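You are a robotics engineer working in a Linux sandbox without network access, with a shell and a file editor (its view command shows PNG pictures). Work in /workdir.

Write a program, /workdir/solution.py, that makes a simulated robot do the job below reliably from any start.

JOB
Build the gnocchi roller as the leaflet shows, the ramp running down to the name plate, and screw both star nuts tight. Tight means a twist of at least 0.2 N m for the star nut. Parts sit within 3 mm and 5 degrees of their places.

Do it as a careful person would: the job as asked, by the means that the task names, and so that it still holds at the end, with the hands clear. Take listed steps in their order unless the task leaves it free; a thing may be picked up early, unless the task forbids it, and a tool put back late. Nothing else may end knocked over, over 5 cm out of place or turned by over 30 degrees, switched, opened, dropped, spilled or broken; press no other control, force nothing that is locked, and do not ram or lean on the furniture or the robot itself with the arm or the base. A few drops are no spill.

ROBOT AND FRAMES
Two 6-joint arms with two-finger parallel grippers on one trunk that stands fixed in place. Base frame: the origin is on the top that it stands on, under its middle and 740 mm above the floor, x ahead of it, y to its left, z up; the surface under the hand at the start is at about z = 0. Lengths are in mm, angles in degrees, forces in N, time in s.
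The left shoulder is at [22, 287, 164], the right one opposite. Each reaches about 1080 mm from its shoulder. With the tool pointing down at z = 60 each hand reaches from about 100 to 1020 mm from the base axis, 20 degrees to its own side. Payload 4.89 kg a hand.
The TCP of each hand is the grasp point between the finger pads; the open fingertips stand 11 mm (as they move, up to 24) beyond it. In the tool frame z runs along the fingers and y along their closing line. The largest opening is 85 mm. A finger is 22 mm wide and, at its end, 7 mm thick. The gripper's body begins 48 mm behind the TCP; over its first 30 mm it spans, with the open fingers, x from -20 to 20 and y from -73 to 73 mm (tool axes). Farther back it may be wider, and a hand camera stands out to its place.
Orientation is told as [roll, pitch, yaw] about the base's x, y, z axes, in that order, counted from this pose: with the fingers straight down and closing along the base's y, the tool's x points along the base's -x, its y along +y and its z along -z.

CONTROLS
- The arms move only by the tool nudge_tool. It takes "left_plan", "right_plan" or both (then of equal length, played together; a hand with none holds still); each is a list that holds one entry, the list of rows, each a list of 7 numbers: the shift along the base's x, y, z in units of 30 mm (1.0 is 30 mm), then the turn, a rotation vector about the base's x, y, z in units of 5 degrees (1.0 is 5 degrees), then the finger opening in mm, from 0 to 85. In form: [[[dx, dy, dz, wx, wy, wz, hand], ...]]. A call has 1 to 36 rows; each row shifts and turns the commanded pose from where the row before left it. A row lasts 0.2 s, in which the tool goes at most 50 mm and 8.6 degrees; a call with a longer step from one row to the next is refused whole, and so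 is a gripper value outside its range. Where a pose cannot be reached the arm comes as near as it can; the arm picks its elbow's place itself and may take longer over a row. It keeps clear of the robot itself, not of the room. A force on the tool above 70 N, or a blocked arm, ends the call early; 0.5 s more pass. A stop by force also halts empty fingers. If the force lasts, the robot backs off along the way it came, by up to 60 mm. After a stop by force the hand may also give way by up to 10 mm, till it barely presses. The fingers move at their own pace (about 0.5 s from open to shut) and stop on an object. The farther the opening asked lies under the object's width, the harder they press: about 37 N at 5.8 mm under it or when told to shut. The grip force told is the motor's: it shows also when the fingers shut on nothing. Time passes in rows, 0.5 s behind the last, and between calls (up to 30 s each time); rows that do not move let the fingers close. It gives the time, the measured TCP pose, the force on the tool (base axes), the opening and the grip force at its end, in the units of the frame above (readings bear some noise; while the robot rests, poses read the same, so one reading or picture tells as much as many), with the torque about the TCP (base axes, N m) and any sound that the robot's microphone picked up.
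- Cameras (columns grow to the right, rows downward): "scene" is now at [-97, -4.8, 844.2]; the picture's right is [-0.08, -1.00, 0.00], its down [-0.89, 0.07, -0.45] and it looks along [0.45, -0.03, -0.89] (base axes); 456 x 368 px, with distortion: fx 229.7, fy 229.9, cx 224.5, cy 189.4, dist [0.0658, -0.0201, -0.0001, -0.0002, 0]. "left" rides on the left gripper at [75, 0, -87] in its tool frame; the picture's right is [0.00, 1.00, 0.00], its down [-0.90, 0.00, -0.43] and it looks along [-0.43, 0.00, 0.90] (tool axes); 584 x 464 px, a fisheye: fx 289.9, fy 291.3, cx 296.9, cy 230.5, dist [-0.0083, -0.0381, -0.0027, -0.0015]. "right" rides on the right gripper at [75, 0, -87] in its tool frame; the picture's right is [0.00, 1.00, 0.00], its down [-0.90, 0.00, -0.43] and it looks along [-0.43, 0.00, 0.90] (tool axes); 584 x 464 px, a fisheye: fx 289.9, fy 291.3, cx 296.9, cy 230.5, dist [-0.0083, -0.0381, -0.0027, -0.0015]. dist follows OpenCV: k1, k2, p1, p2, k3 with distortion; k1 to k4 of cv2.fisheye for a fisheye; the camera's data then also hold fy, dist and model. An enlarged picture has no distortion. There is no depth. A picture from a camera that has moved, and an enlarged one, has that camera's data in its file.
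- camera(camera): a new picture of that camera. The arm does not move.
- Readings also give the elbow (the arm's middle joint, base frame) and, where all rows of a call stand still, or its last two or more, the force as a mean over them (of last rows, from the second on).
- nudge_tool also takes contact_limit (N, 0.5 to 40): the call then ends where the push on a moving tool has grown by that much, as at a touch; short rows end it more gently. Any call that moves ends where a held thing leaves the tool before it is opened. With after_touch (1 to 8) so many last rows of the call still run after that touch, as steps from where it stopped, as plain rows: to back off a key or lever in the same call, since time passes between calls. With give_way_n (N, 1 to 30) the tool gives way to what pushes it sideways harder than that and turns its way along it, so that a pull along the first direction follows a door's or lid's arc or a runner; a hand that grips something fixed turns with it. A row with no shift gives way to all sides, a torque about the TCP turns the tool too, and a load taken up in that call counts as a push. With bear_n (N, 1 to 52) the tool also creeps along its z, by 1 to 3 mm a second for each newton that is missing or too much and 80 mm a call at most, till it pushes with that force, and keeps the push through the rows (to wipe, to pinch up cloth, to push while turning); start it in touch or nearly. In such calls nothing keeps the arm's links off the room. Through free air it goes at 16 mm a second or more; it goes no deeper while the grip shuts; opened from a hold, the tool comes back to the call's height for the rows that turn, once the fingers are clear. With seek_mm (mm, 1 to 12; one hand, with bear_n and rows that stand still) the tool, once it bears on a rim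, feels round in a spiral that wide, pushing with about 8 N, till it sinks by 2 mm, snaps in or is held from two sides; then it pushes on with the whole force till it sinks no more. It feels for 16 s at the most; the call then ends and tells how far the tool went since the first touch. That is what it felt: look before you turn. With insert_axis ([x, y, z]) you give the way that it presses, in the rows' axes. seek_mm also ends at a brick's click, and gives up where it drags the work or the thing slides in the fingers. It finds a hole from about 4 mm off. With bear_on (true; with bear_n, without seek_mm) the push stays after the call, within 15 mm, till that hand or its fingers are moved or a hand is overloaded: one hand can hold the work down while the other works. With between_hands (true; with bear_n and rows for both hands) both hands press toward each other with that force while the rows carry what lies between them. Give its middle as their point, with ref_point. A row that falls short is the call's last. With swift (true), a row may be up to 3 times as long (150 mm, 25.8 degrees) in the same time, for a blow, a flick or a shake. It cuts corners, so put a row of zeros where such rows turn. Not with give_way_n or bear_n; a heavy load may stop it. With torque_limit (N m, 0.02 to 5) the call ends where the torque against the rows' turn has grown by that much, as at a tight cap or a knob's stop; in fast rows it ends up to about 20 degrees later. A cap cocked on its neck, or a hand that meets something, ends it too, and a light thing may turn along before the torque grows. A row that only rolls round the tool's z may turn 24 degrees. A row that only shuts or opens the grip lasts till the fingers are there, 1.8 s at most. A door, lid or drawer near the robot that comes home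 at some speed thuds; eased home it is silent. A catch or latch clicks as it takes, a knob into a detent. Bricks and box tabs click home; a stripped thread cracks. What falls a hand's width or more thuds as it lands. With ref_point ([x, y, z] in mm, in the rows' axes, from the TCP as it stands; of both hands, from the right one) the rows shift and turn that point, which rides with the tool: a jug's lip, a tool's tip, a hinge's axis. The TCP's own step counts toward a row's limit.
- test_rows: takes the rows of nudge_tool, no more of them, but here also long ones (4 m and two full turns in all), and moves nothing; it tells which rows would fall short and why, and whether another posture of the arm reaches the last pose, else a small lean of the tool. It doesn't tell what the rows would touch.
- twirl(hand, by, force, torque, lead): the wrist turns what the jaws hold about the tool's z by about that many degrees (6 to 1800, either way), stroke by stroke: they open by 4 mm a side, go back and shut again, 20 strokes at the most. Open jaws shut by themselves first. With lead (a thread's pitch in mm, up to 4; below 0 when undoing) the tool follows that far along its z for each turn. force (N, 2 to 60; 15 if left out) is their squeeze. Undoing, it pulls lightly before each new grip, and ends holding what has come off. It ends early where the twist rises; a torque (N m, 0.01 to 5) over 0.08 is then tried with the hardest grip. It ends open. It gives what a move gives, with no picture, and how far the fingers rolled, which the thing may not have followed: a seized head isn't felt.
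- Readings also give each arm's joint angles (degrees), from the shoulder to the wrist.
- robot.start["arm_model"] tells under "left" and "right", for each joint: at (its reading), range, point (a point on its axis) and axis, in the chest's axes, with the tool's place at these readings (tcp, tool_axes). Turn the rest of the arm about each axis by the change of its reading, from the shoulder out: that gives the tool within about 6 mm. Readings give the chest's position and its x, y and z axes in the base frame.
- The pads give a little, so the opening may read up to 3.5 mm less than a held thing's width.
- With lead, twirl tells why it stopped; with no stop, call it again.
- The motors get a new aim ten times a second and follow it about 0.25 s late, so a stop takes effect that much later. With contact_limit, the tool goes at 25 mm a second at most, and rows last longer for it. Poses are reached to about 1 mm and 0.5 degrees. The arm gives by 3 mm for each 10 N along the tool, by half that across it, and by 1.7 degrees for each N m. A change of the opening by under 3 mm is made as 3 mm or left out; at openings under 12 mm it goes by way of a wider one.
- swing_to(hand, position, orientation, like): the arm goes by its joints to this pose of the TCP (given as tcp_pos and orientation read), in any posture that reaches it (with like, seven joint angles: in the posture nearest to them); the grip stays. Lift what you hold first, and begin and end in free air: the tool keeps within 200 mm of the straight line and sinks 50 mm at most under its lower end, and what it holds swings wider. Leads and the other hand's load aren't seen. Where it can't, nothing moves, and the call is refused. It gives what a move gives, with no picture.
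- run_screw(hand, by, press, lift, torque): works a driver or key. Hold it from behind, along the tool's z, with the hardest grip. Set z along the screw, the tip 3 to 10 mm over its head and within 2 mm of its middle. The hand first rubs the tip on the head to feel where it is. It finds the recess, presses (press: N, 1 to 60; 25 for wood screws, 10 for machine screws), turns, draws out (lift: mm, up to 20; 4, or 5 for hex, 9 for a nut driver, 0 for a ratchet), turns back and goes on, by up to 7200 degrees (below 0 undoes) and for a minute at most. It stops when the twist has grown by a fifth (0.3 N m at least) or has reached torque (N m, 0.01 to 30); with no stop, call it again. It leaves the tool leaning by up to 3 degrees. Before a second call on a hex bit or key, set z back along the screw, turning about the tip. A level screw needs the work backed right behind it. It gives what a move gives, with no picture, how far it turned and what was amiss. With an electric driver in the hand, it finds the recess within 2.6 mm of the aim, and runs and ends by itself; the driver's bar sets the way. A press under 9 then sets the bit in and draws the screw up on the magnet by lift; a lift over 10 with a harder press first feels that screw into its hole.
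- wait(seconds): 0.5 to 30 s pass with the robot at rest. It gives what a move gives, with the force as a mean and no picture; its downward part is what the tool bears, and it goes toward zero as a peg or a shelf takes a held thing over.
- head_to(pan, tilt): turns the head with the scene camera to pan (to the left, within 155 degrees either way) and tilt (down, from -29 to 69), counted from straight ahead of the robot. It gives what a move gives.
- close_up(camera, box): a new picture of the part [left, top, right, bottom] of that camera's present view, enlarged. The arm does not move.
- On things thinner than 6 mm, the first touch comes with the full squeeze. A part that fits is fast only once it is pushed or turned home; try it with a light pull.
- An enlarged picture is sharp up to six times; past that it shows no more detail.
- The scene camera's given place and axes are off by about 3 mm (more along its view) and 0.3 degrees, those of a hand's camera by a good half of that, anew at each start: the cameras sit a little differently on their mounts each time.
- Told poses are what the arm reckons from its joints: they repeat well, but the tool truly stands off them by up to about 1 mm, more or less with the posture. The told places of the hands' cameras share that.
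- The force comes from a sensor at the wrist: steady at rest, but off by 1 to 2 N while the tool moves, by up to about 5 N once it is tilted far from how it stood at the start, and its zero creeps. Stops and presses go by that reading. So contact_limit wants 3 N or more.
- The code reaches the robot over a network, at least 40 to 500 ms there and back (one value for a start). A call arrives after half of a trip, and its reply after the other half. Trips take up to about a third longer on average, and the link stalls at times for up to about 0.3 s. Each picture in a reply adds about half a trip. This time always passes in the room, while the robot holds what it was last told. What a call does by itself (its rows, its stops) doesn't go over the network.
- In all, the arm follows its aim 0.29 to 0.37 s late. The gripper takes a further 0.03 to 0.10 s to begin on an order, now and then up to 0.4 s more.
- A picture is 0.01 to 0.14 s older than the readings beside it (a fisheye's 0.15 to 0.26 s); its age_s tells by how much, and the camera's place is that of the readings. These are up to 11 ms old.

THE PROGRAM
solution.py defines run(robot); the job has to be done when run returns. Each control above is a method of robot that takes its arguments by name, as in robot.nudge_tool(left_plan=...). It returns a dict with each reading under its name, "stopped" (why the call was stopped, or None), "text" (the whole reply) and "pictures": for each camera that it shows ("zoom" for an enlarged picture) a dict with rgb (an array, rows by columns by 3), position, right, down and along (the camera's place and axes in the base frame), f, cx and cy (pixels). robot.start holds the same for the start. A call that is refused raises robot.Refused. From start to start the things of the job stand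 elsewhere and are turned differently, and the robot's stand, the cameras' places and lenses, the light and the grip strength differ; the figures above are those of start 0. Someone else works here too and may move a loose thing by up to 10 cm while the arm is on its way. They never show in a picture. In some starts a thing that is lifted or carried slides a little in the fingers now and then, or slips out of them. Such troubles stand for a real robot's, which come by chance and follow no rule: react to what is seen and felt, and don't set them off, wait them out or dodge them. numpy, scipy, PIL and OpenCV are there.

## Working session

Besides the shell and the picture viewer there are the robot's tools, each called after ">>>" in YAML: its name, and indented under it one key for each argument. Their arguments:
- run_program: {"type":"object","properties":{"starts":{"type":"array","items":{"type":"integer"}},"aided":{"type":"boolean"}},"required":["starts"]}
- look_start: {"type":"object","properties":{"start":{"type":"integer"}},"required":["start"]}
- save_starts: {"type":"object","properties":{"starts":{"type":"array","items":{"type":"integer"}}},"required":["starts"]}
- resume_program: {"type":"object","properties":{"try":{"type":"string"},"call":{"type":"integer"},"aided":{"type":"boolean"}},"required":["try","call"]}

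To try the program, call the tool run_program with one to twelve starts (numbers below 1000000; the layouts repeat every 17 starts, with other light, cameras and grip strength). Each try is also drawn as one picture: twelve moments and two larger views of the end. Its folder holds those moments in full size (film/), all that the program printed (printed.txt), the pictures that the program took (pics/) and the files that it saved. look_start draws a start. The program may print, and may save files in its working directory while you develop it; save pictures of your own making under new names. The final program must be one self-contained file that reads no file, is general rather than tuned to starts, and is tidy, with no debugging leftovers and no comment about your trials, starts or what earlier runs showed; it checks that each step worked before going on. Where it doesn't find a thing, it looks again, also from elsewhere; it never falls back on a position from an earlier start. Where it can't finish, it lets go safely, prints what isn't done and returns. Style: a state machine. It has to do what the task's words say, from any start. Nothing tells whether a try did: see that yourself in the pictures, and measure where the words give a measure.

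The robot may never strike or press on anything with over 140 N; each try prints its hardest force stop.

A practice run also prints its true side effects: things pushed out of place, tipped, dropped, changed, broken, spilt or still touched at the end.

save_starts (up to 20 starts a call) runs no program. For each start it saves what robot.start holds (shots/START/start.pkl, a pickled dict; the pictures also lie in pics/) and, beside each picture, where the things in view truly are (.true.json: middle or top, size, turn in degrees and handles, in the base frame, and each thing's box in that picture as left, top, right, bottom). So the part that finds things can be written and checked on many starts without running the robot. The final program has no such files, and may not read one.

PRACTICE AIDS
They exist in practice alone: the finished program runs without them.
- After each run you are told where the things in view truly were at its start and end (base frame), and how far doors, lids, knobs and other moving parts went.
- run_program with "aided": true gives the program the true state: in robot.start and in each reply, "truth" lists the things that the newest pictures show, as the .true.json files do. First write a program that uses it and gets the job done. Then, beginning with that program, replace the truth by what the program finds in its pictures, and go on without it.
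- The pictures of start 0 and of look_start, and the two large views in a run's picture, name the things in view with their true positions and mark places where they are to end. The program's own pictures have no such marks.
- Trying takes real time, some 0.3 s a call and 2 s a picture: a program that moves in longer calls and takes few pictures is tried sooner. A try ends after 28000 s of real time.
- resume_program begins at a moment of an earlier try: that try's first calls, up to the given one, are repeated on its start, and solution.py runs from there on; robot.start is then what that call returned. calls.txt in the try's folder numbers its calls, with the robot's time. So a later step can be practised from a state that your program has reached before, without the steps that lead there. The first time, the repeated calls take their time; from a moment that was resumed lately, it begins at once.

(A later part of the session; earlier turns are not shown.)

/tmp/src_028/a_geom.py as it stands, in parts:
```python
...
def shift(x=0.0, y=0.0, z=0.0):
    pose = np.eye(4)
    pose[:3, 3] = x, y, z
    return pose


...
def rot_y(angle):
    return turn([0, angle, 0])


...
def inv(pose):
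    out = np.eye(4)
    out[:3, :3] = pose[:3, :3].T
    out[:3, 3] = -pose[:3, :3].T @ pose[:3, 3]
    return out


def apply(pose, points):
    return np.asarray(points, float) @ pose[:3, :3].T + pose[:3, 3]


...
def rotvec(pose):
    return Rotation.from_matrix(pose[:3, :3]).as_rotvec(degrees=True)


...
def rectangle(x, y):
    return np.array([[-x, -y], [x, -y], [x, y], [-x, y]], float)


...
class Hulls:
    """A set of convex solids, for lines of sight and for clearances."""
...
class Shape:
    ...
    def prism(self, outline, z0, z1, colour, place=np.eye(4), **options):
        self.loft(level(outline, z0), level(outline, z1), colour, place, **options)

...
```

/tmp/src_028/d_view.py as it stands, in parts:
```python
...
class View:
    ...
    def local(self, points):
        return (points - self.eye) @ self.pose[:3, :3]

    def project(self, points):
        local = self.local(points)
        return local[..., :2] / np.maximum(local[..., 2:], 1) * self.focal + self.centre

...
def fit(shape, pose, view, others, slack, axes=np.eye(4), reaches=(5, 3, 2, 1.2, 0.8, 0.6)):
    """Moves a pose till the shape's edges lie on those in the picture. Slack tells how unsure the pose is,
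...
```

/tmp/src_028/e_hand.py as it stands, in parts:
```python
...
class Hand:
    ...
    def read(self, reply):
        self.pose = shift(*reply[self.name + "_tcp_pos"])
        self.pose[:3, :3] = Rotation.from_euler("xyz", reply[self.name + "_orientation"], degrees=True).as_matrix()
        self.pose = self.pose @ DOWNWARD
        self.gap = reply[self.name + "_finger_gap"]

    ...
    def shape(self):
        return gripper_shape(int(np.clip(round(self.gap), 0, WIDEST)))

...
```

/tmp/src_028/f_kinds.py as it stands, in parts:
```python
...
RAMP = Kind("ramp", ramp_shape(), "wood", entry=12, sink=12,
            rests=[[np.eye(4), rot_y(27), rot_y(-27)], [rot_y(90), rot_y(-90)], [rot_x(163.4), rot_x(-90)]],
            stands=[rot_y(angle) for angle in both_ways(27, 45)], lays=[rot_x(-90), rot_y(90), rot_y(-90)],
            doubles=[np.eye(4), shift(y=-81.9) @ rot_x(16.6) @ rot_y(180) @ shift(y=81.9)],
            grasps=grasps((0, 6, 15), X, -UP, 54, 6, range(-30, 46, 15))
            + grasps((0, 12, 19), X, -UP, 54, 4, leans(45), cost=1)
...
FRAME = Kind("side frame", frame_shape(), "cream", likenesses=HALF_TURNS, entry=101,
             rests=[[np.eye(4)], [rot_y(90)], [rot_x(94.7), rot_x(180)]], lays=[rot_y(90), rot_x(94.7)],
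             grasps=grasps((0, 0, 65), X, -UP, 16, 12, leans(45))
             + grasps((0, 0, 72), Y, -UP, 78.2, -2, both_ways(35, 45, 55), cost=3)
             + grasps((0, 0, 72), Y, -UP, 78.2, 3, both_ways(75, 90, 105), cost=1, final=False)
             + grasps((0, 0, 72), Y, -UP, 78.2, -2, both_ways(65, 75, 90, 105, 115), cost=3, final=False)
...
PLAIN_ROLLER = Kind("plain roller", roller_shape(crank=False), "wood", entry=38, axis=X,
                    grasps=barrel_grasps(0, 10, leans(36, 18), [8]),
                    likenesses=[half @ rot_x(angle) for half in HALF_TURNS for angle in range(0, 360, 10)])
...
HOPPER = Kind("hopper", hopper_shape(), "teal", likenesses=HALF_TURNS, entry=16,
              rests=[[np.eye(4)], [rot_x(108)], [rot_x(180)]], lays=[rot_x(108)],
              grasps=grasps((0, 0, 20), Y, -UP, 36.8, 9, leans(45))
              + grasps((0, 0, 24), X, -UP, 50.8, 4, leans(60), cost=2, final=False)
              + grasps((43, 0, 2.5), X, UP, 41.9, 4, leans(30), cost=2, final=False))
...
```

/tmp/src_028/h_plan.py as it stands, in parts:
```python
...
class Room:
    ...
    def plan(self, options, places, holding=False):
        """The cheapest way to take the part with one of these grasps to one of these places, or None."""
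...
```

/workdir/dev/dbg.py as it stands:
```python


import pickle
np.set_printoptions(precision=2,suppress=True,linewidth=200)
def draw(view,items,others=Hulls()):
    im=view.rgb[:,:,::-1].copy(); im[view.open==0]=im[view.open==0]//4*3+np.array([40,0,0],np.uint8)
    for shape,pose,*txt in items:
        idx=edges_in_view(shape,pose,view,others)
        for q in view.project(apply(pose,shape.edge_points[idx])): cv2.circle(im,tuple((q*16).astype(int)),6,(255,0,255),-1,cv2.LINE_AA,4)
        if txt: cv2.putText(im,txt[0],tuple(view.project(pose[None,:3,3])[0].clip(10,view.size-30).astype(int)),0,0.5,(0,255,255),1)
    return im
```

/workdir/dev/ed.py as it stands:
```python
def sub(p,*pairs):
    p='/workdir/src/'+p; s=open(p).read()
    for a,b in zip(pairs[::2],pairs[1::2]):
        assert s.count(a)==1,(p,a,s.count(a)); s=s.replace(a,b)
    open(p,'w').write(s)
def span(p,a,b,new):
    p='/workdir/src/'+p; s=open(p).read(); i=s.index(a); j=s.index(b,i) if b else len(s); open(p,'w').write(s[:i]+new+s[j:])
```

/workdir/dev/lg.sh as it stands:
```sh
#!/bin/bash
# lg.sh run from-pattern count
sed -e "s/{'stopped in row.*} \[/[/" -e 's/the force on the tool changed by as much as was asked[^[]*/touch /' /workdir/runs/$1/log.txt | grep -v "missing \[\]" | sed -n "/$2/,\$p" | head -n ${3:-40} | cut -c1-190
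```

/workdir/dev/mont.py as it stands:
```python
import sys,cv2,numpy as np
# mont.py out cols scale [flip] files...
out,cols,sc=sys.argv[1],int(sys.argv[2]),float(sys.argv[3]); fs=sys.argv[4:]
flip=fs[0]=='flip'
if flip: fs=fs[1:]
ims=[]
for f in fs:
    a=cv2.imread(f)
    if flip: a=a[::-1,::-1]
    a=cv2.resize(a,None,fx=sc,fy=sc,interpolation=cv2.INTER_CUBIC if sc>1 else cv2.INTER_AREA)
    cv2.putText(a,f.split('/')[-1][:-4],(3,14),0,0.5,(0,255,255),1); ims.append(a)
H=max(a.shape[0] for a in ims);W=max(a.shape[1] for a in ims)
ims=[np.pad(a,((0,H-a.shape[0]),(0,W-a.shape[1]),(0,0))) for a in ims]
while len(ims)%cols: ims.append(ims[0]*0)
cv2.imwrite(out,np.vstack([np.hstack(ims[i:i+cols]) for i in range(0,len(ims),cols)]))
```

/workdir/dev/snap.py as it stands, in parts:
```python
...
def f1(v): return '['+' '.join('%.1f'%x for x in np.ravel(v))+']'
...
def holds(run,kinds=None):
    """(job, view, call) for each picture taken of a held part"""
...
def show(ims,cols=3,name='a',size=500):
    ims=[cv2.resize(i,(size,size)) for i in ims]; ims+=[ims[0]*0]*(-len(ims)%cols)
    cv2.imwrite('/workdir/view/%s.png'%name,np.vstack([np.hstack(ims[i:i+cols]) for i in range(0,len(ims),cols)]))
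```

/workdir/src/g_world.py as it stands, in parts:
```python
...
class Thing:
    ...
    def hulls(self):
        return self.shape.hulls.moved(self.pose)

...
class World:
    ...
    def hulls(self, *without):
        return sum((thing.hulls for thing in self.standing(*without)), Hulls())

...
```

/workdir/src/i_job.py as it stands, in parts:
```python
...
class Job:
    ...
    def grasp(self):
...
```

```bash
cd /workdir && export OMP_NUM_THREADS=1 OPENBLAS_NUM_THREADS=1; cat dev/common.py | head -20; dev/lg.sh 029_start67 "^INSERT" 22; echo; dev/lg.sh 029_start69 "^INSERT" 22; echo; dev/lg.sh 029_start60 "^INSERT.*plain" 26; echo;  dev/lg.sh 029_start66 "^INSERT.*plain" 26
```

```text
import pickle,time,glob,sys,os,json
for f in sorted(glob.glob('/workdir/src/*.py'))+['/workdir/dev/dbg.py']: exec(compile(open(f).read(),f,'exec'))
KIND={'gnocchi roller base':BASE,'ridged ramp':RAMP,'side frame':FRAME,'plain roller':PLAIN_ROLLER,'crank roller':CRANK_ROLLER,'hopper':HOPPER,'dough pusher':PUSHER,'star nut':NUT,'gnocchi roller leaflet':LEAFLET,'side frame board':FRAME_BOARD,'roller board':ROLLER_BOARD}
MOUNT=shift(*CAMERA_PLACE)@rot_y(-CAMERA_TILT)@rot_z(90)
def mkview(pics,arms,hand=None):
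    cam=Camera.__new__(Camera); cam.correction=np.eye(4); cam.table_tint=np.array([0.18,0.33]); v=View(pics,cam)
    for h in (HANDS if hand is None else (hand,)):
        T=shift(330,260 if h=='left' else -260,580)@DOWNWARD if hand is None else v.told@inv(MOUNT)
        v.mask([apply(T,s.corners) for s in gripper_shape(85).in_view.solids],1.5 if hand else 8)
        if not hand:
            ball=unit(np.array(list(itertools.product((-1,0,1),repeat=3))))
            v.mask([np.r_[a[0]+ball*rr,b[0]+ball*rr] for a,b,rr in arms[h].posture(T[None])[2]],10)
    if not hand: v.mask([s.corners for s in MAST.shape.hulls.solids],8)
    cam.balance(v)
    return v
def loadviews(d):
    out,am,chest=pickle.load(open(d+'/survey.pkl','rb')); arms={h:Arm(am[h],np.array(chest)) for h in HANDS}
    views=[('scene',mkview([p for tag,p,r in out if tag=='tile'],arms))]
    for i,(tag,p,r) in enumerate(out):
        if tag in('wide','near'):
INSERT t=125 cpu=46 wall=01:08:15 call~55 ramp
   hold d008 [3.0 0.2 1.5 0.4 -3.9 -0.1] m0.72 e0.66 c0.86 s0.66 gap 54.1
   base d009 [-0.2 0.2 0.2 0.1 0.0 -0.0] m0.88 s0.41 to go [-4.0 0.0 -126.6 -0.0 -3.7 -0.3]
   hold d010 [-0.2 -0.0 -0.3 -0.1 0.2 -0.2] m0.72 e0.66 c0.87 s0.64 gap 54.1
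   base d011 [-0.1 0.2 0.2 -0.0 -0.0 0.0] m0.83 s0.28 to go [-0.9 -0.3 -24.0 0.2 0.1 0.0]
  SETBACK the arm fell short
RECOVER t=138 cpu=47 wall=01:08:33 call~62 ramp
  plan MOUNT right c6.3 w 54 open 72 59 lean 3>4 from [460.2 47.5 147.7] tilt1 yaw94 to [465.2 49.0 20.5] tilt0 yaw94
CARRY t=144 cpu=47 wall=01:08:41 call~64 ramp
INSERT t=146 cpu=47 wall=01:08:44 call~65 ramp
   hold d012 [0.5 0.5 1.6 -0.1 2.8 0.3] m0.82 e0.78 c0.92 s0.67 gap 54.1
   base d013 [-0.5 0.7 -0.4 -0.0 -0.0 -0.1] m0.82 s0.23 to go [-0.3 -0.1 -126.3 0.0 2.8 0.3]
   hold d014 [-0.5 -0.4 6.3 -0.3 2.7 -0.4] m0.85 e0.83 c0.90 s0.84 gap 54.1
   base d015 [0.4 0.1 0.3 -0.1 0.0 0.0] m0.83 s0.38 to go [1.3 0.1 -14.1 0.1 2.7 -0.5]
   hold d016 [0.1 0.5 -0.1 -0.0 -0.1 0.0] m0.79 e0.74 c0.91 s0.73 gap 54.1
   base d017 [-0.4 0.0 0.1 0.0 -0.0 -0.0] m0.92 s0.41 to go [-0.2 -0.0 -22.6 0.1 -0.1 -0.1]
RELEASE t=167 cpu=48 wall=01:09:11 call~77 ramp
VERIFY t=172 cpu=48 wall=01:09:16 call~79 ramp
   seated d018 True off [0.3 -0.3 0.3] m0.86 s1.00 base [0.0 -0.1 -0.3 -0.1 -0.1 0.0]
SURVEY t=172 cpu=49 wall=01:09:17 call~80 first side frame
CHOOSE t=180 cpu=52 wall=01:09:32 call~90 first side frame
  plan MOUNT right c1.5 w 16 open 34 34 lean 0>0 from [380.4 -255.2 16.6] tilt0 yaw90 to [433.1 -3.0 20.1] tilt0 yaw94

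INSERT t=129 cpu=48 wall=01:08:05 call~53 ramp
   hold d008 [0.7 -0.2 -0.7 0.0 -1.8 0.1] m0.82 e0.78 c0.91 s0.51 gap 54.0
   base d009 [0.4 0.1 -0.4 0.1 0.0 0.0] m0.85 s0.42 to go [-1.1 0.3 -129.0 -0.3 -1.6 0.3]
   hold d010 [0.1 0.5 -2.2 0.0 -1.6 -0.1] m0.83 e0.82 c0.86 s0.48 gap 54.0
   base d011 [-0.4 0.7 -0.1 -0.2 -0.0 -0.0] m0.83 s0.39 to go [-1.7 -0.0 -23.7 0.2 -1.6 -0.3]
   hold d012 [0.6 0.2 -0.9 0.1 -1.0 -0.4] m0.84 e0.83 c0.85 s0.48 gap 54.0
   base d013 [-0.1 -0.5 0.4 0.1 -0.0 -0.0] m0.79 s0.38 to go [-0.4 0.3 -22.7 0.1 -0.9 -0.6]
    ! nudge_tool row 4 (right hand): touch  [441.9 21.0 59.6] F [-0.1 -0.3 -0.5] T [0.01, -0.02, 0.0] gap 54.0
    feel short by [0.2 0.4 17.5]
  SETBACK the part stopped 14.5 mm above its place
RECOVER t=150 cpu=50 wall=01:08:34 call~65 ramp
  plan MOUNT right c6.1 w 54 open 72 62 lean 5>4 from [451.7 20.0 147.0] tilt0 yaw90 to [450.5 20.0 19.8] tilt0 yaw90
CARRY t=156 cpu=50 wall=01:08:41 call~67 ramp
INSERT t=159 cpu=50 wall=01:08:44 call~68 ramp
   hold d014 [-1.3 -0.4 3.1 0.0 1.3 0.4] m0.89 e0.89 c0.89 s0.50 gap 54.0
   base d015 [0.5 -0.1 -0.4 0.1 -0.0 0.0] m0.96 s0.41 to go [1.5 0.2 -125.2 -0.4 1.3 0.3]
   hold d016 [-0.1 0.1 0.4 -0.1 0.3 0.0] m0.88 e0.89 c0.85 s0.50 gap 54.0
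   base d017 [-0.5 0.6 0.0 -0.1 -0.0 0.1] m0.78 s0.39 to go [-0.5 -0.6 -22.1 0.3 0.2 -0.1]
RELEASE t=177 cpu=50 wall=01:09:08 call~77 ramp
VERIFY t=183 cpu=51 wall=01:09:13 call~79 ramp
   seated d018 True off [0.7 0.5 0.3] m0.90 s1.00 base [0.4 -0.1 0.3 0.0 -0.0 -0.1]
SURVEY t=183 cpu=51 wall=01:09:14 call~80 first side frame

INSERT t=313 cpu=71 wall=01:12:38 call~178 plain roller
   hold d032 [-0.9 0.6 0.2 0.0 -0.8 0.0] m0.74 e0.78 c0.64 s0.63 gap 35.3
   base d033 [-0.1 -0.0 0.4 0.2 -0.2 -0.1] m0.84 s0.55 to go [-1.0 0.2 -79.8 0.7 0.9 0.1]
   hold d034 [-0.0 -0.1 -0.1 -0.1 0.1 0.2] m0.75 e0.79 c0.64 s0.63 gap 35.3
   base d035 [0.1 0.1 -0.1 -0.0 0.1 -0.1] m0.89 s0.53 to go [-0.8 0.4 -48.5 -0.1 0.0 0.1]
    ! nudge_tool row 11 (left hand): touch  [300.6 -22.6 123.2] F [2.3 -2.6 -2.1] T [-0.05, 0.0, -0.03] gap 35.3
    feel short by [0.3 -0.3 25.6]
  SETBACK the part stopped 22.6 mm above its place
RECOVER t=327 cpu=72 wall=01:12:59 call~187 plain roller
  plan MOUNT left c1.7 w 35.4 open 53 53 lean 1>30 from [301.7 -22.4 166.0] tilt1 yaw-45 to [301.5 -23.0 84.8] tilt30 yaw-45
CARRY t=330 cpu=72 wall=01:13:05 call~189 plain roller
INSERT t=334 cpu=72 wall=01:13:10 call~190 plain roller
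   hold d036 [-0.5 -0.1 -1.4 0.0 17.1 0.1] m0.64 e0.67 c0.56 s0.77 gap 35.3
   base d037 [-0.2 0.2 -0.1 -0.3 -0.1 0.0] m0.80 s0.55 to go [-3.2 3.4 -83.0 -10.3 -10.4 -8.5]
   hold d038 [0.3 0.2 -0.0 0.2 0.1 0.1] m0.61 e0.71 c0.37 s0.77 gap 35.3
   base d039 [0.1 -0.1 -0.2 0.3 0.1 -0.0] m0.78 s0.67 to go [0.9 0.7 -81.0 -0.2 -0.4 -0.3]
   hold d040 [0.3 -0.0 -0.6 -0.1 0.0 -0.1] m0.60 e0.70 c0.37 s0.77 gap 35.3
   base d041 [0.3 0.1 0.4 0.1 0.0 0.0] m0.85 s0.68 to go [-0.3 -0.5 -47.9 -0.2 0.1 0.1]
    ! nudge_tool row 20 (left hand): touch  [292.7 -23.7 95.8] F [-0.8 -2.1 -0.4] T [0.29, -0.13, 0.18] gap 35.3
    feel short by [0.2 0.3 3.0]
RELEASE t=353 cpu=74 wall=01:13:39 call~201 plain roller
VERIFY t=358 cpu=74 wall=01:13:43 call~203 plain roller
   seated d042 True off [0.6 0.8 0.5] m0.76 s0.67 base [-0.7 -0.5 -0.6 -0.2 0.2 0.1]
SURVEY t=358 cpu=75 wall=01:13:44 call~204 crank roller
CHOOSE t=363 cpu=77 wall=01:13:55 call~214 crank roller
    unreachable right [128.9 204.4 48.9] tilt168 yaw-148

INSERT t=366 cpu=103 wall=01:13:55 call~181 plain roller
   hold d032 [0.0 0.4 -0.7 0.1 0.8 -0.1] m0.62 e0.66 c0.53 s0.63 gap 35.3
   base d033 [0.4 -0.2 0.2 -0.0 -0.2 0.3] m0.88 s0.56 to go [0.5 -0.7 -81.3 -0.8 -0.4 0.1]
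   hold d034 [0.4 -0.2 0.3 -0.1 -0.4 0.1] m0.62 e0.66 c0.53 s0.64 gap 35.3
   base d035 [0.1 0.2 -0.2 0.0 0.1 -0.0] m0.87 s0.60 to go [0.2 -0.2 -47.9 0.6 0.3 0.2]
    ! nudge_tool row 9 (left hand): touch  [396.7 19.3 126.0] F [0.5 0.2 -2.4] T [-0.01, 0.1, -0.01] gap 35.3
    feel short by [0.0 -0.3 29.1]
  SETBACK the part stopped 26.1 mm above its place
RECOVER t=381 cpu=104 wall=01:14:16 call~190 plain roller
  plan MOUNT left c1.3 w 35.4 open 53 53 lean 1>1 from [396.4 19.6 165.9] tilt0 yaw90 to [396.8 19.9 84.6] tilt0 yaw-90
CARRY t=385 cpu=104 wall=01:14:22 call~192 plain roller
INSERT t=396 cpu=104 wall=01:14:34 call~194 plain roller
   hold d036 [-0.4 0.2 -1.4 0.0 -14.3 -0.2] m0.69 e0.69 c0.68 s0.58 gap 35.3
   base d037 [-0.1 -0.5 0.1 -0.1 0.2 0.1] m0.85 s0.59 to go [0.5 4.1 -82.9 -14.5 -0.1 -0.2]
   hold d038 [0.8 -0.4 -1.2 -0.0 -0.5 0.0] m0.73 e0.76 c0.65 s0.56 gap 35.3
   base d039 [0.0 0.1 0.1 0.0 -0.2 0.0] m0.84 s0.43 to go [0.0 0.6 -81.8 -0.3 -0.0 -0.0]
   hold d040 [-0.6 -0.2 1.1 -0.0 -0.8 -0.1] m0.69 e0.70 c0.67 s0.57 gap 35.3
   base d041 [0.3 -0.1 -0.1 -0.0 0.0 -0.0] m0.85 s0.48 to go [-0.1 0.1 -47.2 -0.6 -0.2 -0.1]
RELEASE t=416 cpu=106 wall=01:14:59 call~204 plain roller
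VERIFY t=421 cpu=106 wall=01:15:05 call~206 plain roller
   seated d042 True off [0.3 -0.7 0.1] m0.76 s0.85 base [-0.2 0.0 0.1 0.0 0.0 -0.0]
SURVEY t=421 cpu=106 wall=01:15:06 call~207 crank roller
CHOOSE t=427 cpu=109 wall=01:15:20 call~217 crank roller
  plan STAND left c16.7 w 39.6 open 58 58 lean 15>15 from [422.6 160.3 -0.3] tilt1 yaw149 to [433.8 237.7 16.1] tilt0 yaw150
APPROACH t=427 cpu=116 wall=01:15:36 call~221 crank roller
   see d044 dough pusher d [-1.1 1.4 0.8 2.1 0.6 0.9] m0.78 e0.76 c0.85 s1.00
```

```bash
cd /workdir && rm -f view/a.png; P=runs/029_start67; Q=runs/029_start69; python3 dev/mont.py view/a.png 3 0.88 $P/d008* $P/d012* $P/d014* $Q/d008* $Q/d012* $Q/d014*
```

```text
(no output)
```

View /workdir/view/a.png

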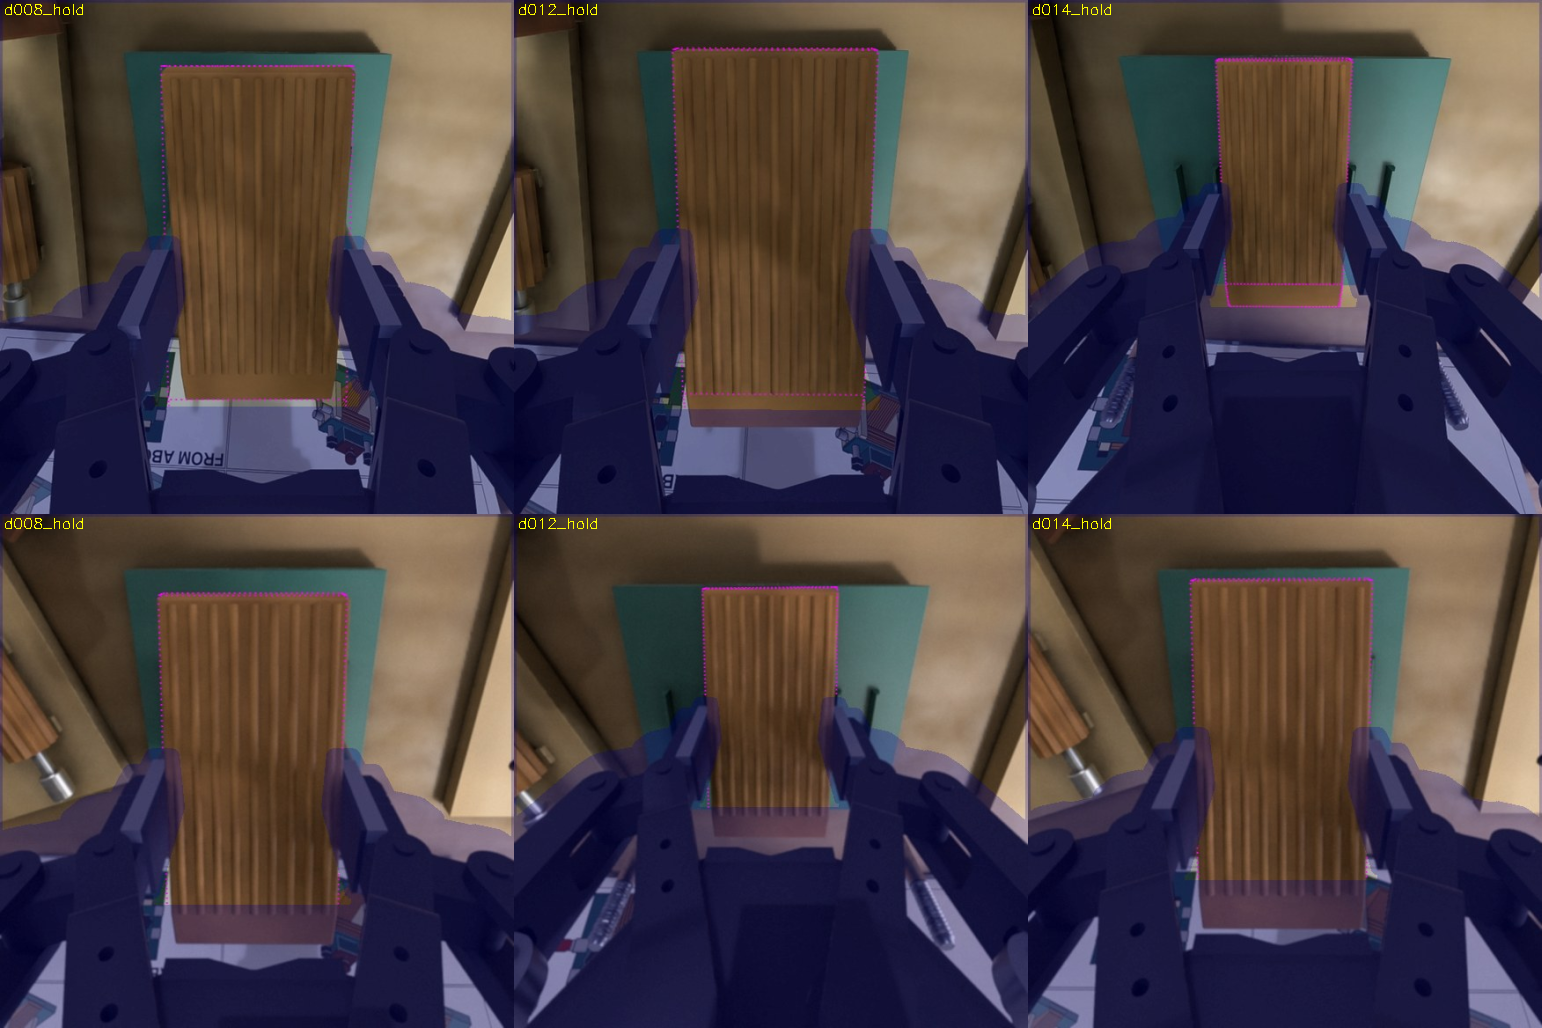

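```bash
cd /workdir && cat src/c_arm.py
```

```text
# ---------------------------------------------------------------- the robot's own shape

HANDS = ("left", "right")
DOWNWARD = rot_y(180)
WIDEST = 85.0
CAMERA_PLACE = np.array([75.0, 0.0, -87.0])
CAMERA_TILT = 25.5
BALL = unit([way for way in itertools.product((-1, 0, 1), repeat=3) if any(way)])


def knuckle(gap):
    """Angle of a finger's inner link, and y and z of its far joint in the tool frame."""
    y = gap / 2 + 7.2
    angle = np.arcsin((y - 12.7) / 57.15)
    return angle, y, 57.15 * np.cos(angle) - 76.5


def fingertip(gap):
    """How far the fingertips stand beyond the TCP."""
    return knuckle(gap)[2] + 43.9


def link_outline(a, b, radius):
    points = np.r_[circle(radius, 8) + a, circle(radius, 8) + b]
    return points[ConvexHull(points).vertices]


@functools.cache
def gripper_shape(gap):
    """The gripper in the tool frame, at an opening in whole mm."""
    shape = Shape()
    angle, y, z = knuckle(gap)
    swing = np.radians(34.8) - angle
    upper, lower = (30.6 + 31.5 * np.cos(swing), -83 + 31.5 * np.sin(swing)), (y + 16.5, z - 6)
    for place in (SIDEWAYS, rot_z(180) @ SIDEWAYS):
        shape.prism(rectangle(3.5, 18.75) + [gap / 2 + 3.5, z + 25.15], -11, 11, "black", place)
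        shape.prism(rectangle(3, 18.5) + [gap / 2 + 10, z + 19], -8.5, 8.5, "black", place)
        for a, b, half in (((y, z), lower, 15), ((12.7, -76.5), (y, z), 19.5), (upper, lower, 15),
                           ((30.6, -83), upper, 7)):
            shape.prism(link_outline(a, b, 6.6), -half, half, "black", place)
    shape.prism(np.array([(-37, -103), (37, -103), (41, -78), (17, -48), (-17, -48), (-41, -78.0)]),
                -19, 19, "black", SIDEWAYS)
    shape.prism(circle(38, 12), -160, -95, "black")
    shape.prism(rectangle(13, 16) + [-43, 0], -120, -82, "black")
    shape.in_view = Hulls(shape.hulls.solids)
    shape.prism(rectangle(13, 13), -26, 0, "black", shift(*CAMERA_PLACE) @ rot_y(-CAMERA_TILT))
    shape.prism(rectangle(22, 6) + [-32, 0], -18, -6, "black", shift(*CAMERA_PLACE) @ rot_y(-CAMERA_TILT))
    shape.finish(spacing=5.0, skin_spacing=7.0)
    return shape


def straight(start, end, step, step_angle, long_way=False):
    """Tool poses along a straight move, both ends included."""
    swing = rotvec(aligning(start[:3, 2], end[:3, 2]))
    spin = rotvec(inv(turn(swing) @ start) @ end)[2]
    spin -= 360 * np.sign(spin) * long_way
    count = int(max(np.linalg.norm(end[:3, 3] - start[:3, 3]) / step,
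                    np.hypot(np.linalg.norm(swing), spin) / step_angle)) + 1
    shares = np.linspace(0, 1, count + 1)[:, None]
    poses = np.tile(np.eye(4), (count + 1, 1, 1))
    poses[:, :3, :3] = (Rotation.from_rotvec(shares * swing, degrees=True).as_matrix() @ start[:3, :3]
                        @ Rotation.from_rotvec(shares * UP * spin, degrees=True).as_matrix())
    poses[:, :3, 3] = start[:3, 3] + shares * (end[:3, 3] - start[:3, 3])
    return poses


class Arm:
    """Where an arm's links lie for a pose of its tool, in the posture that the arm starts in."""

    wrist, hand = 100.0, 242.0

    def __init__(self, model, chest):
        points = np.array(model["point"]) + chest
        across = np.array(model["axis"][1])
        self.root = points[0]
        self.upper, self.fore = (np.linalg.norm(np.cross(points[b] - points[a], across)) for a, b in ((1, 3), (3, 4)))
        self.offset = (points[6] - points[0]) @ across
        self.ranges = np.array(model["range"])

    def posture(self, poses):
        """For each tool pose: the leeway to the arm's limits (1 is ample, 0 none), the wrist's roll, and the
        links as (from, to, radius)."""
        along = poses[:, :3, 2]
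        centre = poses[:, :3, 3] - self.hand * along
        out = centre - self.root
        flat = np.hypot(out[:, 0], out[:, 1])
        bearing = np.arctan2(out[:, 1], out[:, 0]) - np.arcsin(np.clip(self.offset / flat, -1, 1))
        ahead = np.c_[np.cos(bearing), np.sin(bearing), 0 * bearing]
        across = np.cross(UP, ahead)
        stub = unit(np.cross(along, across))
        wrist = centre - self.wrist * stub
        x, z = np.einsum("ij,ij->i", wrist - self.root, ahead), wrist[:, 2] - self.root[2]
        span = np.hypot(x, z)
        bend = np.arccos(np.clip((span ** 2 - self.upper ** 2 - self.fore ** 2) / (2 * self.upper * self.fore), -1, 1))
        lean = np.arctan2(x, z) - np.arctan2(self.fore * np.sin(bend), self.upper + self.fore * np.cos(bend))
        pitch = np.degrees(lean + bend - np.arctan2(-stub[:, 2], np.einsum("ij,ij->i", stub, ahead)))
        roll = np.degrees(np.arctan2(np.einsum("ij,ij->i", poses[:, :3, 0], np.cross(along, stub)),
                                     -np.einsum("ij,ij->i", poses[:, :3, 0], stub)))
        leeway = np.minimum((flat - abs(self.offset)) / 40, (1 - np.abs(np.einsum("ij,ij->i", along, across))) / 0.07)
        lean_angle, bend_angle = np.degrees([lean, bend])
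        for joint, angle, spare in ((1, lean_angle, 20), (3, bend_angle, 12), (4, pitch, 10), (6, roll, 12)):
            low, high = self.ranges[joint]
            leeway = np.minimum(leeway, np.minimum(angle - low, high - angle) / spare)
        side = np.sign(self.offset) * across
        root = np.tile(self.root, (len(poses), 1))
        elbow = root + self.upper * (np.sin(lean)[:, None] * ahead + np.cos(lean)[:, None] * UP)
        links = [(root + 38 * side, root + 158 * side, 60), (root + 138 * side, elbow + 138 * side, 50),
                 (elbow + 27 * side, elbow + 147 * side, 56), (elbow + 7 * side, wrist - 127 * side, 40),
                 (wrist - 147 * side, wrist, 42), (wrist - 10 * stub, centre, 42),
                 (centre - 20 * along, centre + 70 * along, 42)]
        return leeway, roll, links

    def balls(self, poses):
        """Leeway, roll, and the links as rows of balls: centres (pose, ball, 3) and radii."""
        leeway, roll, links = self.posture(poses)
        centres, radii = [], []
        for a, b, radius in links:
            count = int(np.linalg.norm(b[0] - a[0]) / 25) + 2
            centres.append(a[:, None] + np.linspace(0, 1, count)[:, None] * (b - a)[:, None])
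            radii += [radius] * count
        return leeway, roll, np.concatenate(centres, 1), np.array(radii, float)

    def sweep(self, start, end, step, step_angle):
        """Tool poses along a straight move, rolling the way round that the wrist allows."""
        poses = straight(start, end, step, step_angle)
        if np.abs(np.diff(self.posture(poses)[1])).max() > 180:
            return straight(start, end, step, step_angle, long_way=True)
        return poses
```

```bash
cd /workdir && export OMP_NUM_THREADS=1 OPENBLAS_NUM_THREADS=1; cat > /tmp/m1.py <<'E'
exec(open('/workdir/dev/snap.py').read())
ims=[]
for run,kinds in (('029_start67',[RAMP]),('029_start69',[RAMP]),('029_start70',[RAMP]),('029_start67',[HOPPER]),('029_start66',[PLAIN_ROLLER]),('029_start66',[FRAME])):
    for j,v,c in holds(run,kinds):
        im=cv2.resize((255*(v.rgb[:,:,::-1]/255.)**0.55).astype(np.uint8),None,fx=1,fy=1)
        for k,s in enumerate(j.hand.shape.in_view.solids):
            P=apply(j.hand.pose,s.corners)
            if v.local(P)[:,2].min()>5: cv2.polylines(im,[cv2.convexHull(v.project(P).astype(np.int32))],True,(0,255,255) if k<12 else (255,0,255),1)
        ims.append(im); break
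show(ims,3,size=520)
E
rm -f view/a.png; python3 /tmp/m1.py
```

```text
(no output)
```

View /workdir/view/a.png

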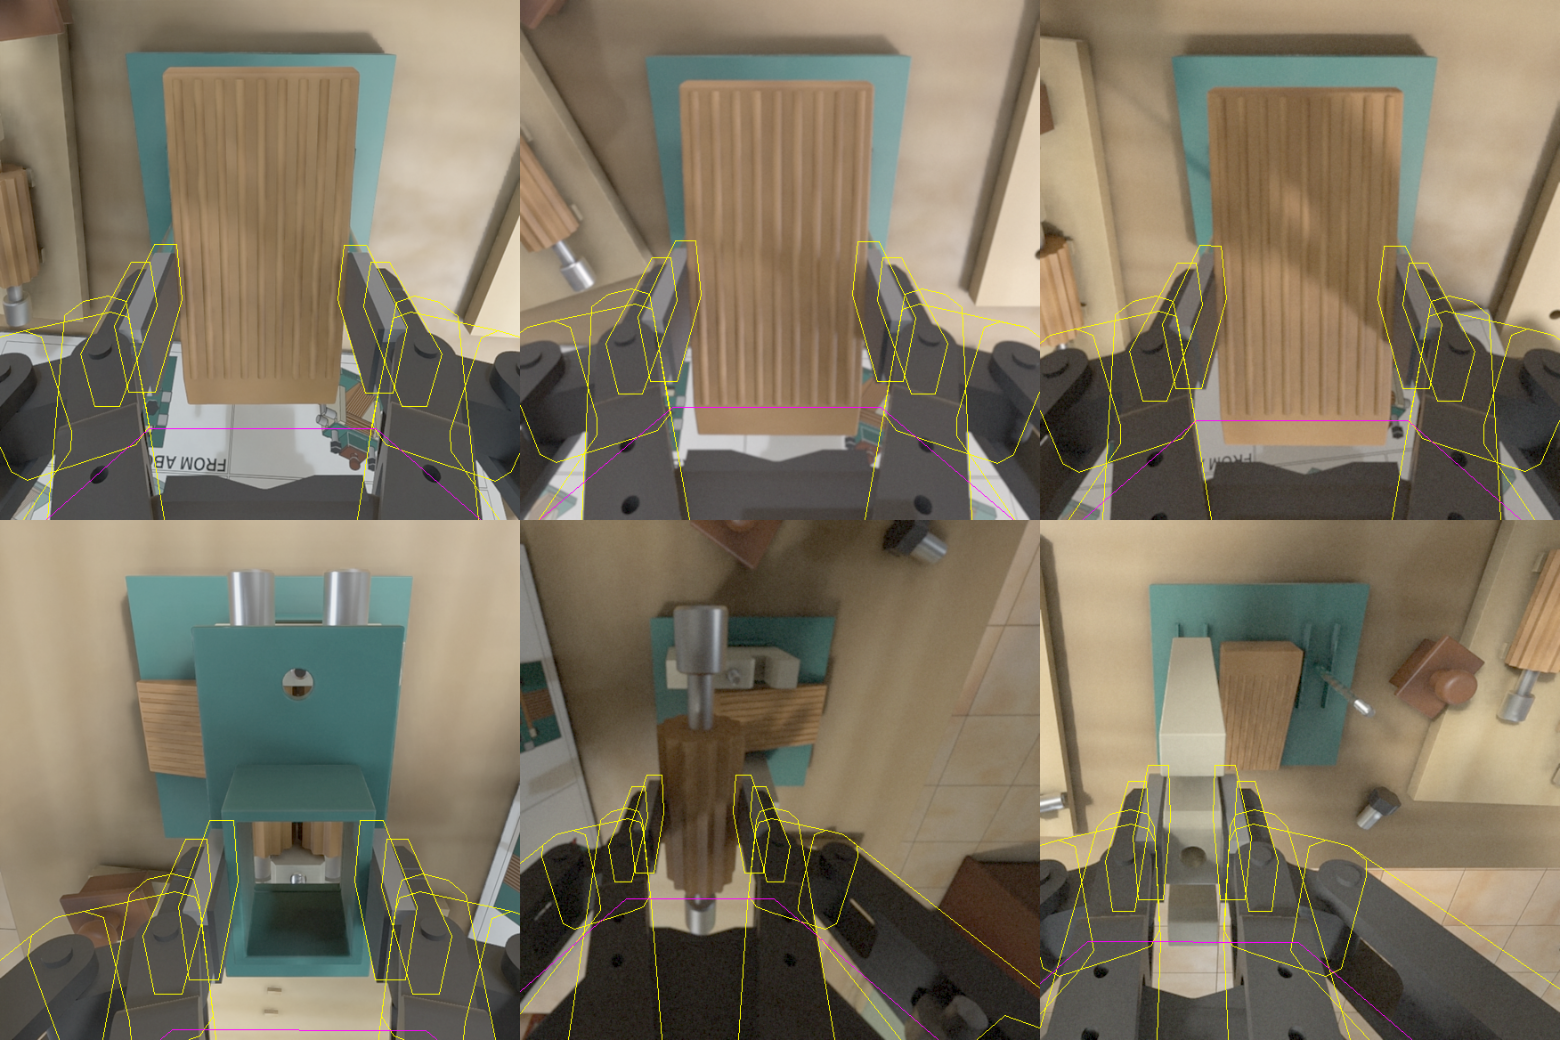

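```bash
cd /workdir && export OMP_NUM_THREADS=1 OPENBLAS_NUM_THREADS=1; cat > /tmp/m2.py <<'E'
exec(open('/workdir/dev/snap.py').read())
for run,row in (('029_start67',475),('029_start69',449),('029_start70',462)):
    for j,v,c in holds(run,[RAMP]):
        print(run,row,[(z,round(v.project(apply(j.hand.pose,[[19,0,z]]))[0,1]*520/v.size[1])) for z in range(-48,-64,-2)]); break
E
python3 /tmp/m2.py
```

```text
029_start67 475 [(-48, 429), (-50, 442), (-52, 456), (-54, 471), (-56, 487), (-58, 504), (-60, 522), (-62, 542)]
029_start69 449 [(-48, 407), (-50, 419), (-52, 430), (-54, 443), (-56, 456), (-58, 471), (-60, 486), (-62, 503)]
029_start70 462 [(-48, 421), (-50, 432), (-52, 445), (-54, 458), (-56, 473), (-58, 488), (-60, 505), (-62, 522)]
```

```bash
cd /workdir && export OMP_NUM_THREADS=1 OPENBLAS_NUM_THREADS=1; python3 - <<'E'
exec(open('/workdir/dev/ed.py').read())
sub('c_arm.py','(17, -48), (-17, -48)','(17, -55), (-17, -55)',
'''    shape.in_view = Hulls(shape.hulls.solids)
''','''    shape.in_view = Hulls(shape.hulls.solids)
    shape.prism(rectangle(19, 17), -60, -48, "black")
''')
E
cat > dev/t_real.py <<'E'
exec(open('/workdir/dev/snap.py').read())
runs=[r.split('/')[1] for r in sorted(glob.glob('runs/02[579]_*'))][int(sys.argv[1])::2]
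for run in runs:
  try:
    last=None
    for j,v,c in holds(run):
        if last is j: continue
        last=j; tool=j.hand.pose; shape=j.part.shape; A=Hulls(); pivot=apply(j.gripped,j.plan.grasp.point)
        s0=fit(shape,tool@j.gripped,v,A,[2,1,2,1,2,1],tool)
        t=time.process_time()
        fits=[fit(shape,tool@shift(z=dz)@shift(*pivot)@rot_y(a)@shift(*-pivot)@j.gripped,v,A,[4,1,4,1,4,1],tool) for dz in(0,5,10) for a in(-16,-8,0,8,16)]
        b=max(fits,key=merit)
        def d(s):
            h=inv(tool)@s.pose; return f1(np.r_[apply(h,j.plan.grasp.point)-pivot,rotvec(h@inv(j.gripped))[1]])
        print(run,c,j.part.kind.name,'m%.2f'%s0.merit,d(s0),'| best m%.2f'%b.merit,d(b),'%.1fs'%(time.process_time()-t),'***' if b.merit>s0.merit+0.03 else '',flush=True)
  except AssertionError as e: print(run,e)
E
(python3 dev/t_real.py 0 > /tmp/r0.txt 2>&1 & python3 dev/t_real.py 1 > /tmp/r1.txt 2>&1; wait); cat /tmp/r0.txt /tmp/r1.txt | wc -l; cat /tmp/r0.txt /tmp/r1.txt | grep -E '\*\*\*|ramp|Error' | sort -k3
```

```text
275
025_start54 721 dough pusher m0.78 [-0.4 1.3 0.2 0.6] | best m0.83 [0.4 1.3 0.5 -0.6] 0.2s ***
029_start70 534 dough pusher m0.80 [0.1 0.7 0.3 0.8] | best m0.84 [0.6 0.7 0.1 -0.3] 0.2s ***
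029_start69 463 dough pusher m0.81 [-1.6 -0.1 1.3 1.1] | best m0.86 [0.9 -0.5 -1.6 -0.9] 0.2s ***
025_start56 440 dough pusher m0.81 [0.2 0.2 0.2 1.0] | best m0.85 [1.0 0.3 -0.4 -0.6] 0.2s ***
029_start60 191 plain roller m0.37 [-1.2 0.5 -0.2 -0.4] | best m0.68 [-0.6 0.6 -1.7 16.4] 0.2s ***
029_start66 195 plain roller m0.46 [-1.4 -0.1 1.6 -2.2] | best m0.67 [-0.1 0.6 -1.6 -13.9] 0.2s ***
029_start71 55 ramp m0.62 [-0.3 -0.3 1.0 -1.3] | best m0.89 [-0.3 0.1 8.7 8.8] 0.2s ***
029_start67 56 ramp m0.62 [3.0 -0.2 1.4 -3.9] | best m0.84 [0.5 0.2 10.6 6.6] 0.2s ***
025_start56 53 ramp m0.76 [0.1 -0.0 0.3 -0.5] | best m0.76 [0.1 -0.0 0.3 -0.4] 0.2s 
027_start25 88 ramp m0.77 [-0.1 0.4 -1.1 -0.2] | best m0.77 [-0.1 0.4 -1.0 -0.2] 0.2s 
029_start69 54 ramp m0.77 [-0.5 -0.1 -0.5 1.1] | best m0.77 [-0.5 -0.1 -0.5 1.3] 0.2s 
027_start32 56 ramp m0.78 [0.1 -0.1 -0.9 0.3] | best m0.78 [0.1 -0.2 -0.9 0.3] 0.2s 
029_start66 54 ramp m0.78 [0.4 -0.1 -0.1 -0.4] | best m0.78 [0.4 -0.1 -0.1 -0.4] 0.2s 
025_start54 56 ramp m0.79 [-0.8 -0.4 0.4 0.2] | best m0.80 [-0.9 -0.2 -0.3 1.4] 0.2s 
025_start52 56 ramp m0.80 [0.1 0.6 -0.5 -0.4] | best m0.80 [0.1 0.6 -0.5 -0.4] 0.2s 
025_start57 56 ramp m0.80 [0.3 0.5 -0.7 0.4] | best m0.80 [0.3 0.5 -0.8 0.4] 0.2s 
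025_start59 53 ramp m0.80 [0.5 0.1 -0.5 0.1] | best m0.80 [0.5 0.1 -0.5 0.1] 0.2s 
027_start20 98 ramp m0.81 [-0.6 -0.6 0.3 -0.4] | best m0.81 [-0.6 -0.6 0.3 -0.4] 0.2s 
027_start22 56 ramp m0.81 [0.3 -0.2 -0.7 0.4] | best m0.81 [0.4 -0.2 -0.7 0.4] 0.2s 
025_start58 56 ramp m0.82 [0.3 0.4 -0.7 0.7] | best m0.82 [0.3 0.4 -0.7 0.8] 0.2s 
029_start85 51 ramp m0.83 [0.2 -0.1 0.3 0.2] | best m0.86 [0.2 0.3 -0.4 1.2] 0.2s ***
027_start30 53 ramp m0.83 [0.9 -0.1 -1.0 0.0] | best m0.84 [0.9 -0.1 -1.0 0.1] 0.2s 
029_start67 66 ramp m0.83 [2.7 0.2 3.6 0.1] | best m0.84 [2.8 0.2 3.6 0.1] 0.2s 
027_start26 85 ramp m0.84 [-0.2 -0.4 -0.2 -0.1] | best m0.84 [-0.2 -0.4 -0.2 -0.1] 0.2s 
029_start64 54 ramp m0.84 [-0.5 0.3 -0.3 -0.3] | best m0.84 [-0.5 0.3 -0.3 -0.3] 0.2s 
029_start70 53 ramp m0.84 [-0.5 0.6 -0.8 0.2] | best m0.84 [-0.5 0.7 -0.8 0.2] 0.2s 
029_start69 69 ramp m0.84 [0.0 -0.0 -1.6 -3.8] | best m0.84 [0.1 -0.0 -1.7 -4.1] 0.2s 
027_start24 93 ramp m0.84 [0.4 -0.5 -0.5 -0.3] | best m0.84 [0.4 -0.5 -0.6 -0.2] 0.2s 
029_start60 56 ramp m0.85 [-0.2 0.5 -0.1 0.5] | best m0.85 [-0.2 0.5 -0.1 0.5] 0.2s 
027_start20 121 ramp m0.85 [-0.6 -0.6 0.5 0.0] | best m0.85 [-0.6 -0.6 0.5 0.1] 0.2s 
025_start53 56 ramp m0.85 [0.0 0.2 -0.6 -0.2] | best m0.85 [0.0 0.2 -0.6 -0.2] 0.2s 
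027_start28 90 ramp m0.87 [-0.2 -0.3 0.1 -0.8] | best m0.87 [-0.2 -0.3 0.1 -0.8] 0.2s 
025_start55 56 ramp m0.88 [0.5 0.2 -1.3 1.0] | best m0.88 [0.5 0.2 -1.3 1.1] 0.2s 
027_start24 230 side frame m0.39 [-0.8 0.5 0.4 0.8] | best m0.44 [-0.9 0.4 -0.7 -17.1] 0.2s ***
027_start26 228 side frame m0.45 [-0.3 0.7 0.7 -0.9] | best m0.81 [-0.7 0.7 -2.0 -15.5] 0.3s ***
027_start26 305 side frame m0.46 [2.0 0.5 -2.2 -2.4] | best m0.53 [3.5 0.6 -2.8 13.8] 0.3s ***
029_start70 133 side frame m0.58 [0.0 0.4 3.8 0.2] | best m0.70 [-0.3 0.4 5.0 0.3] 0.2s ***
```

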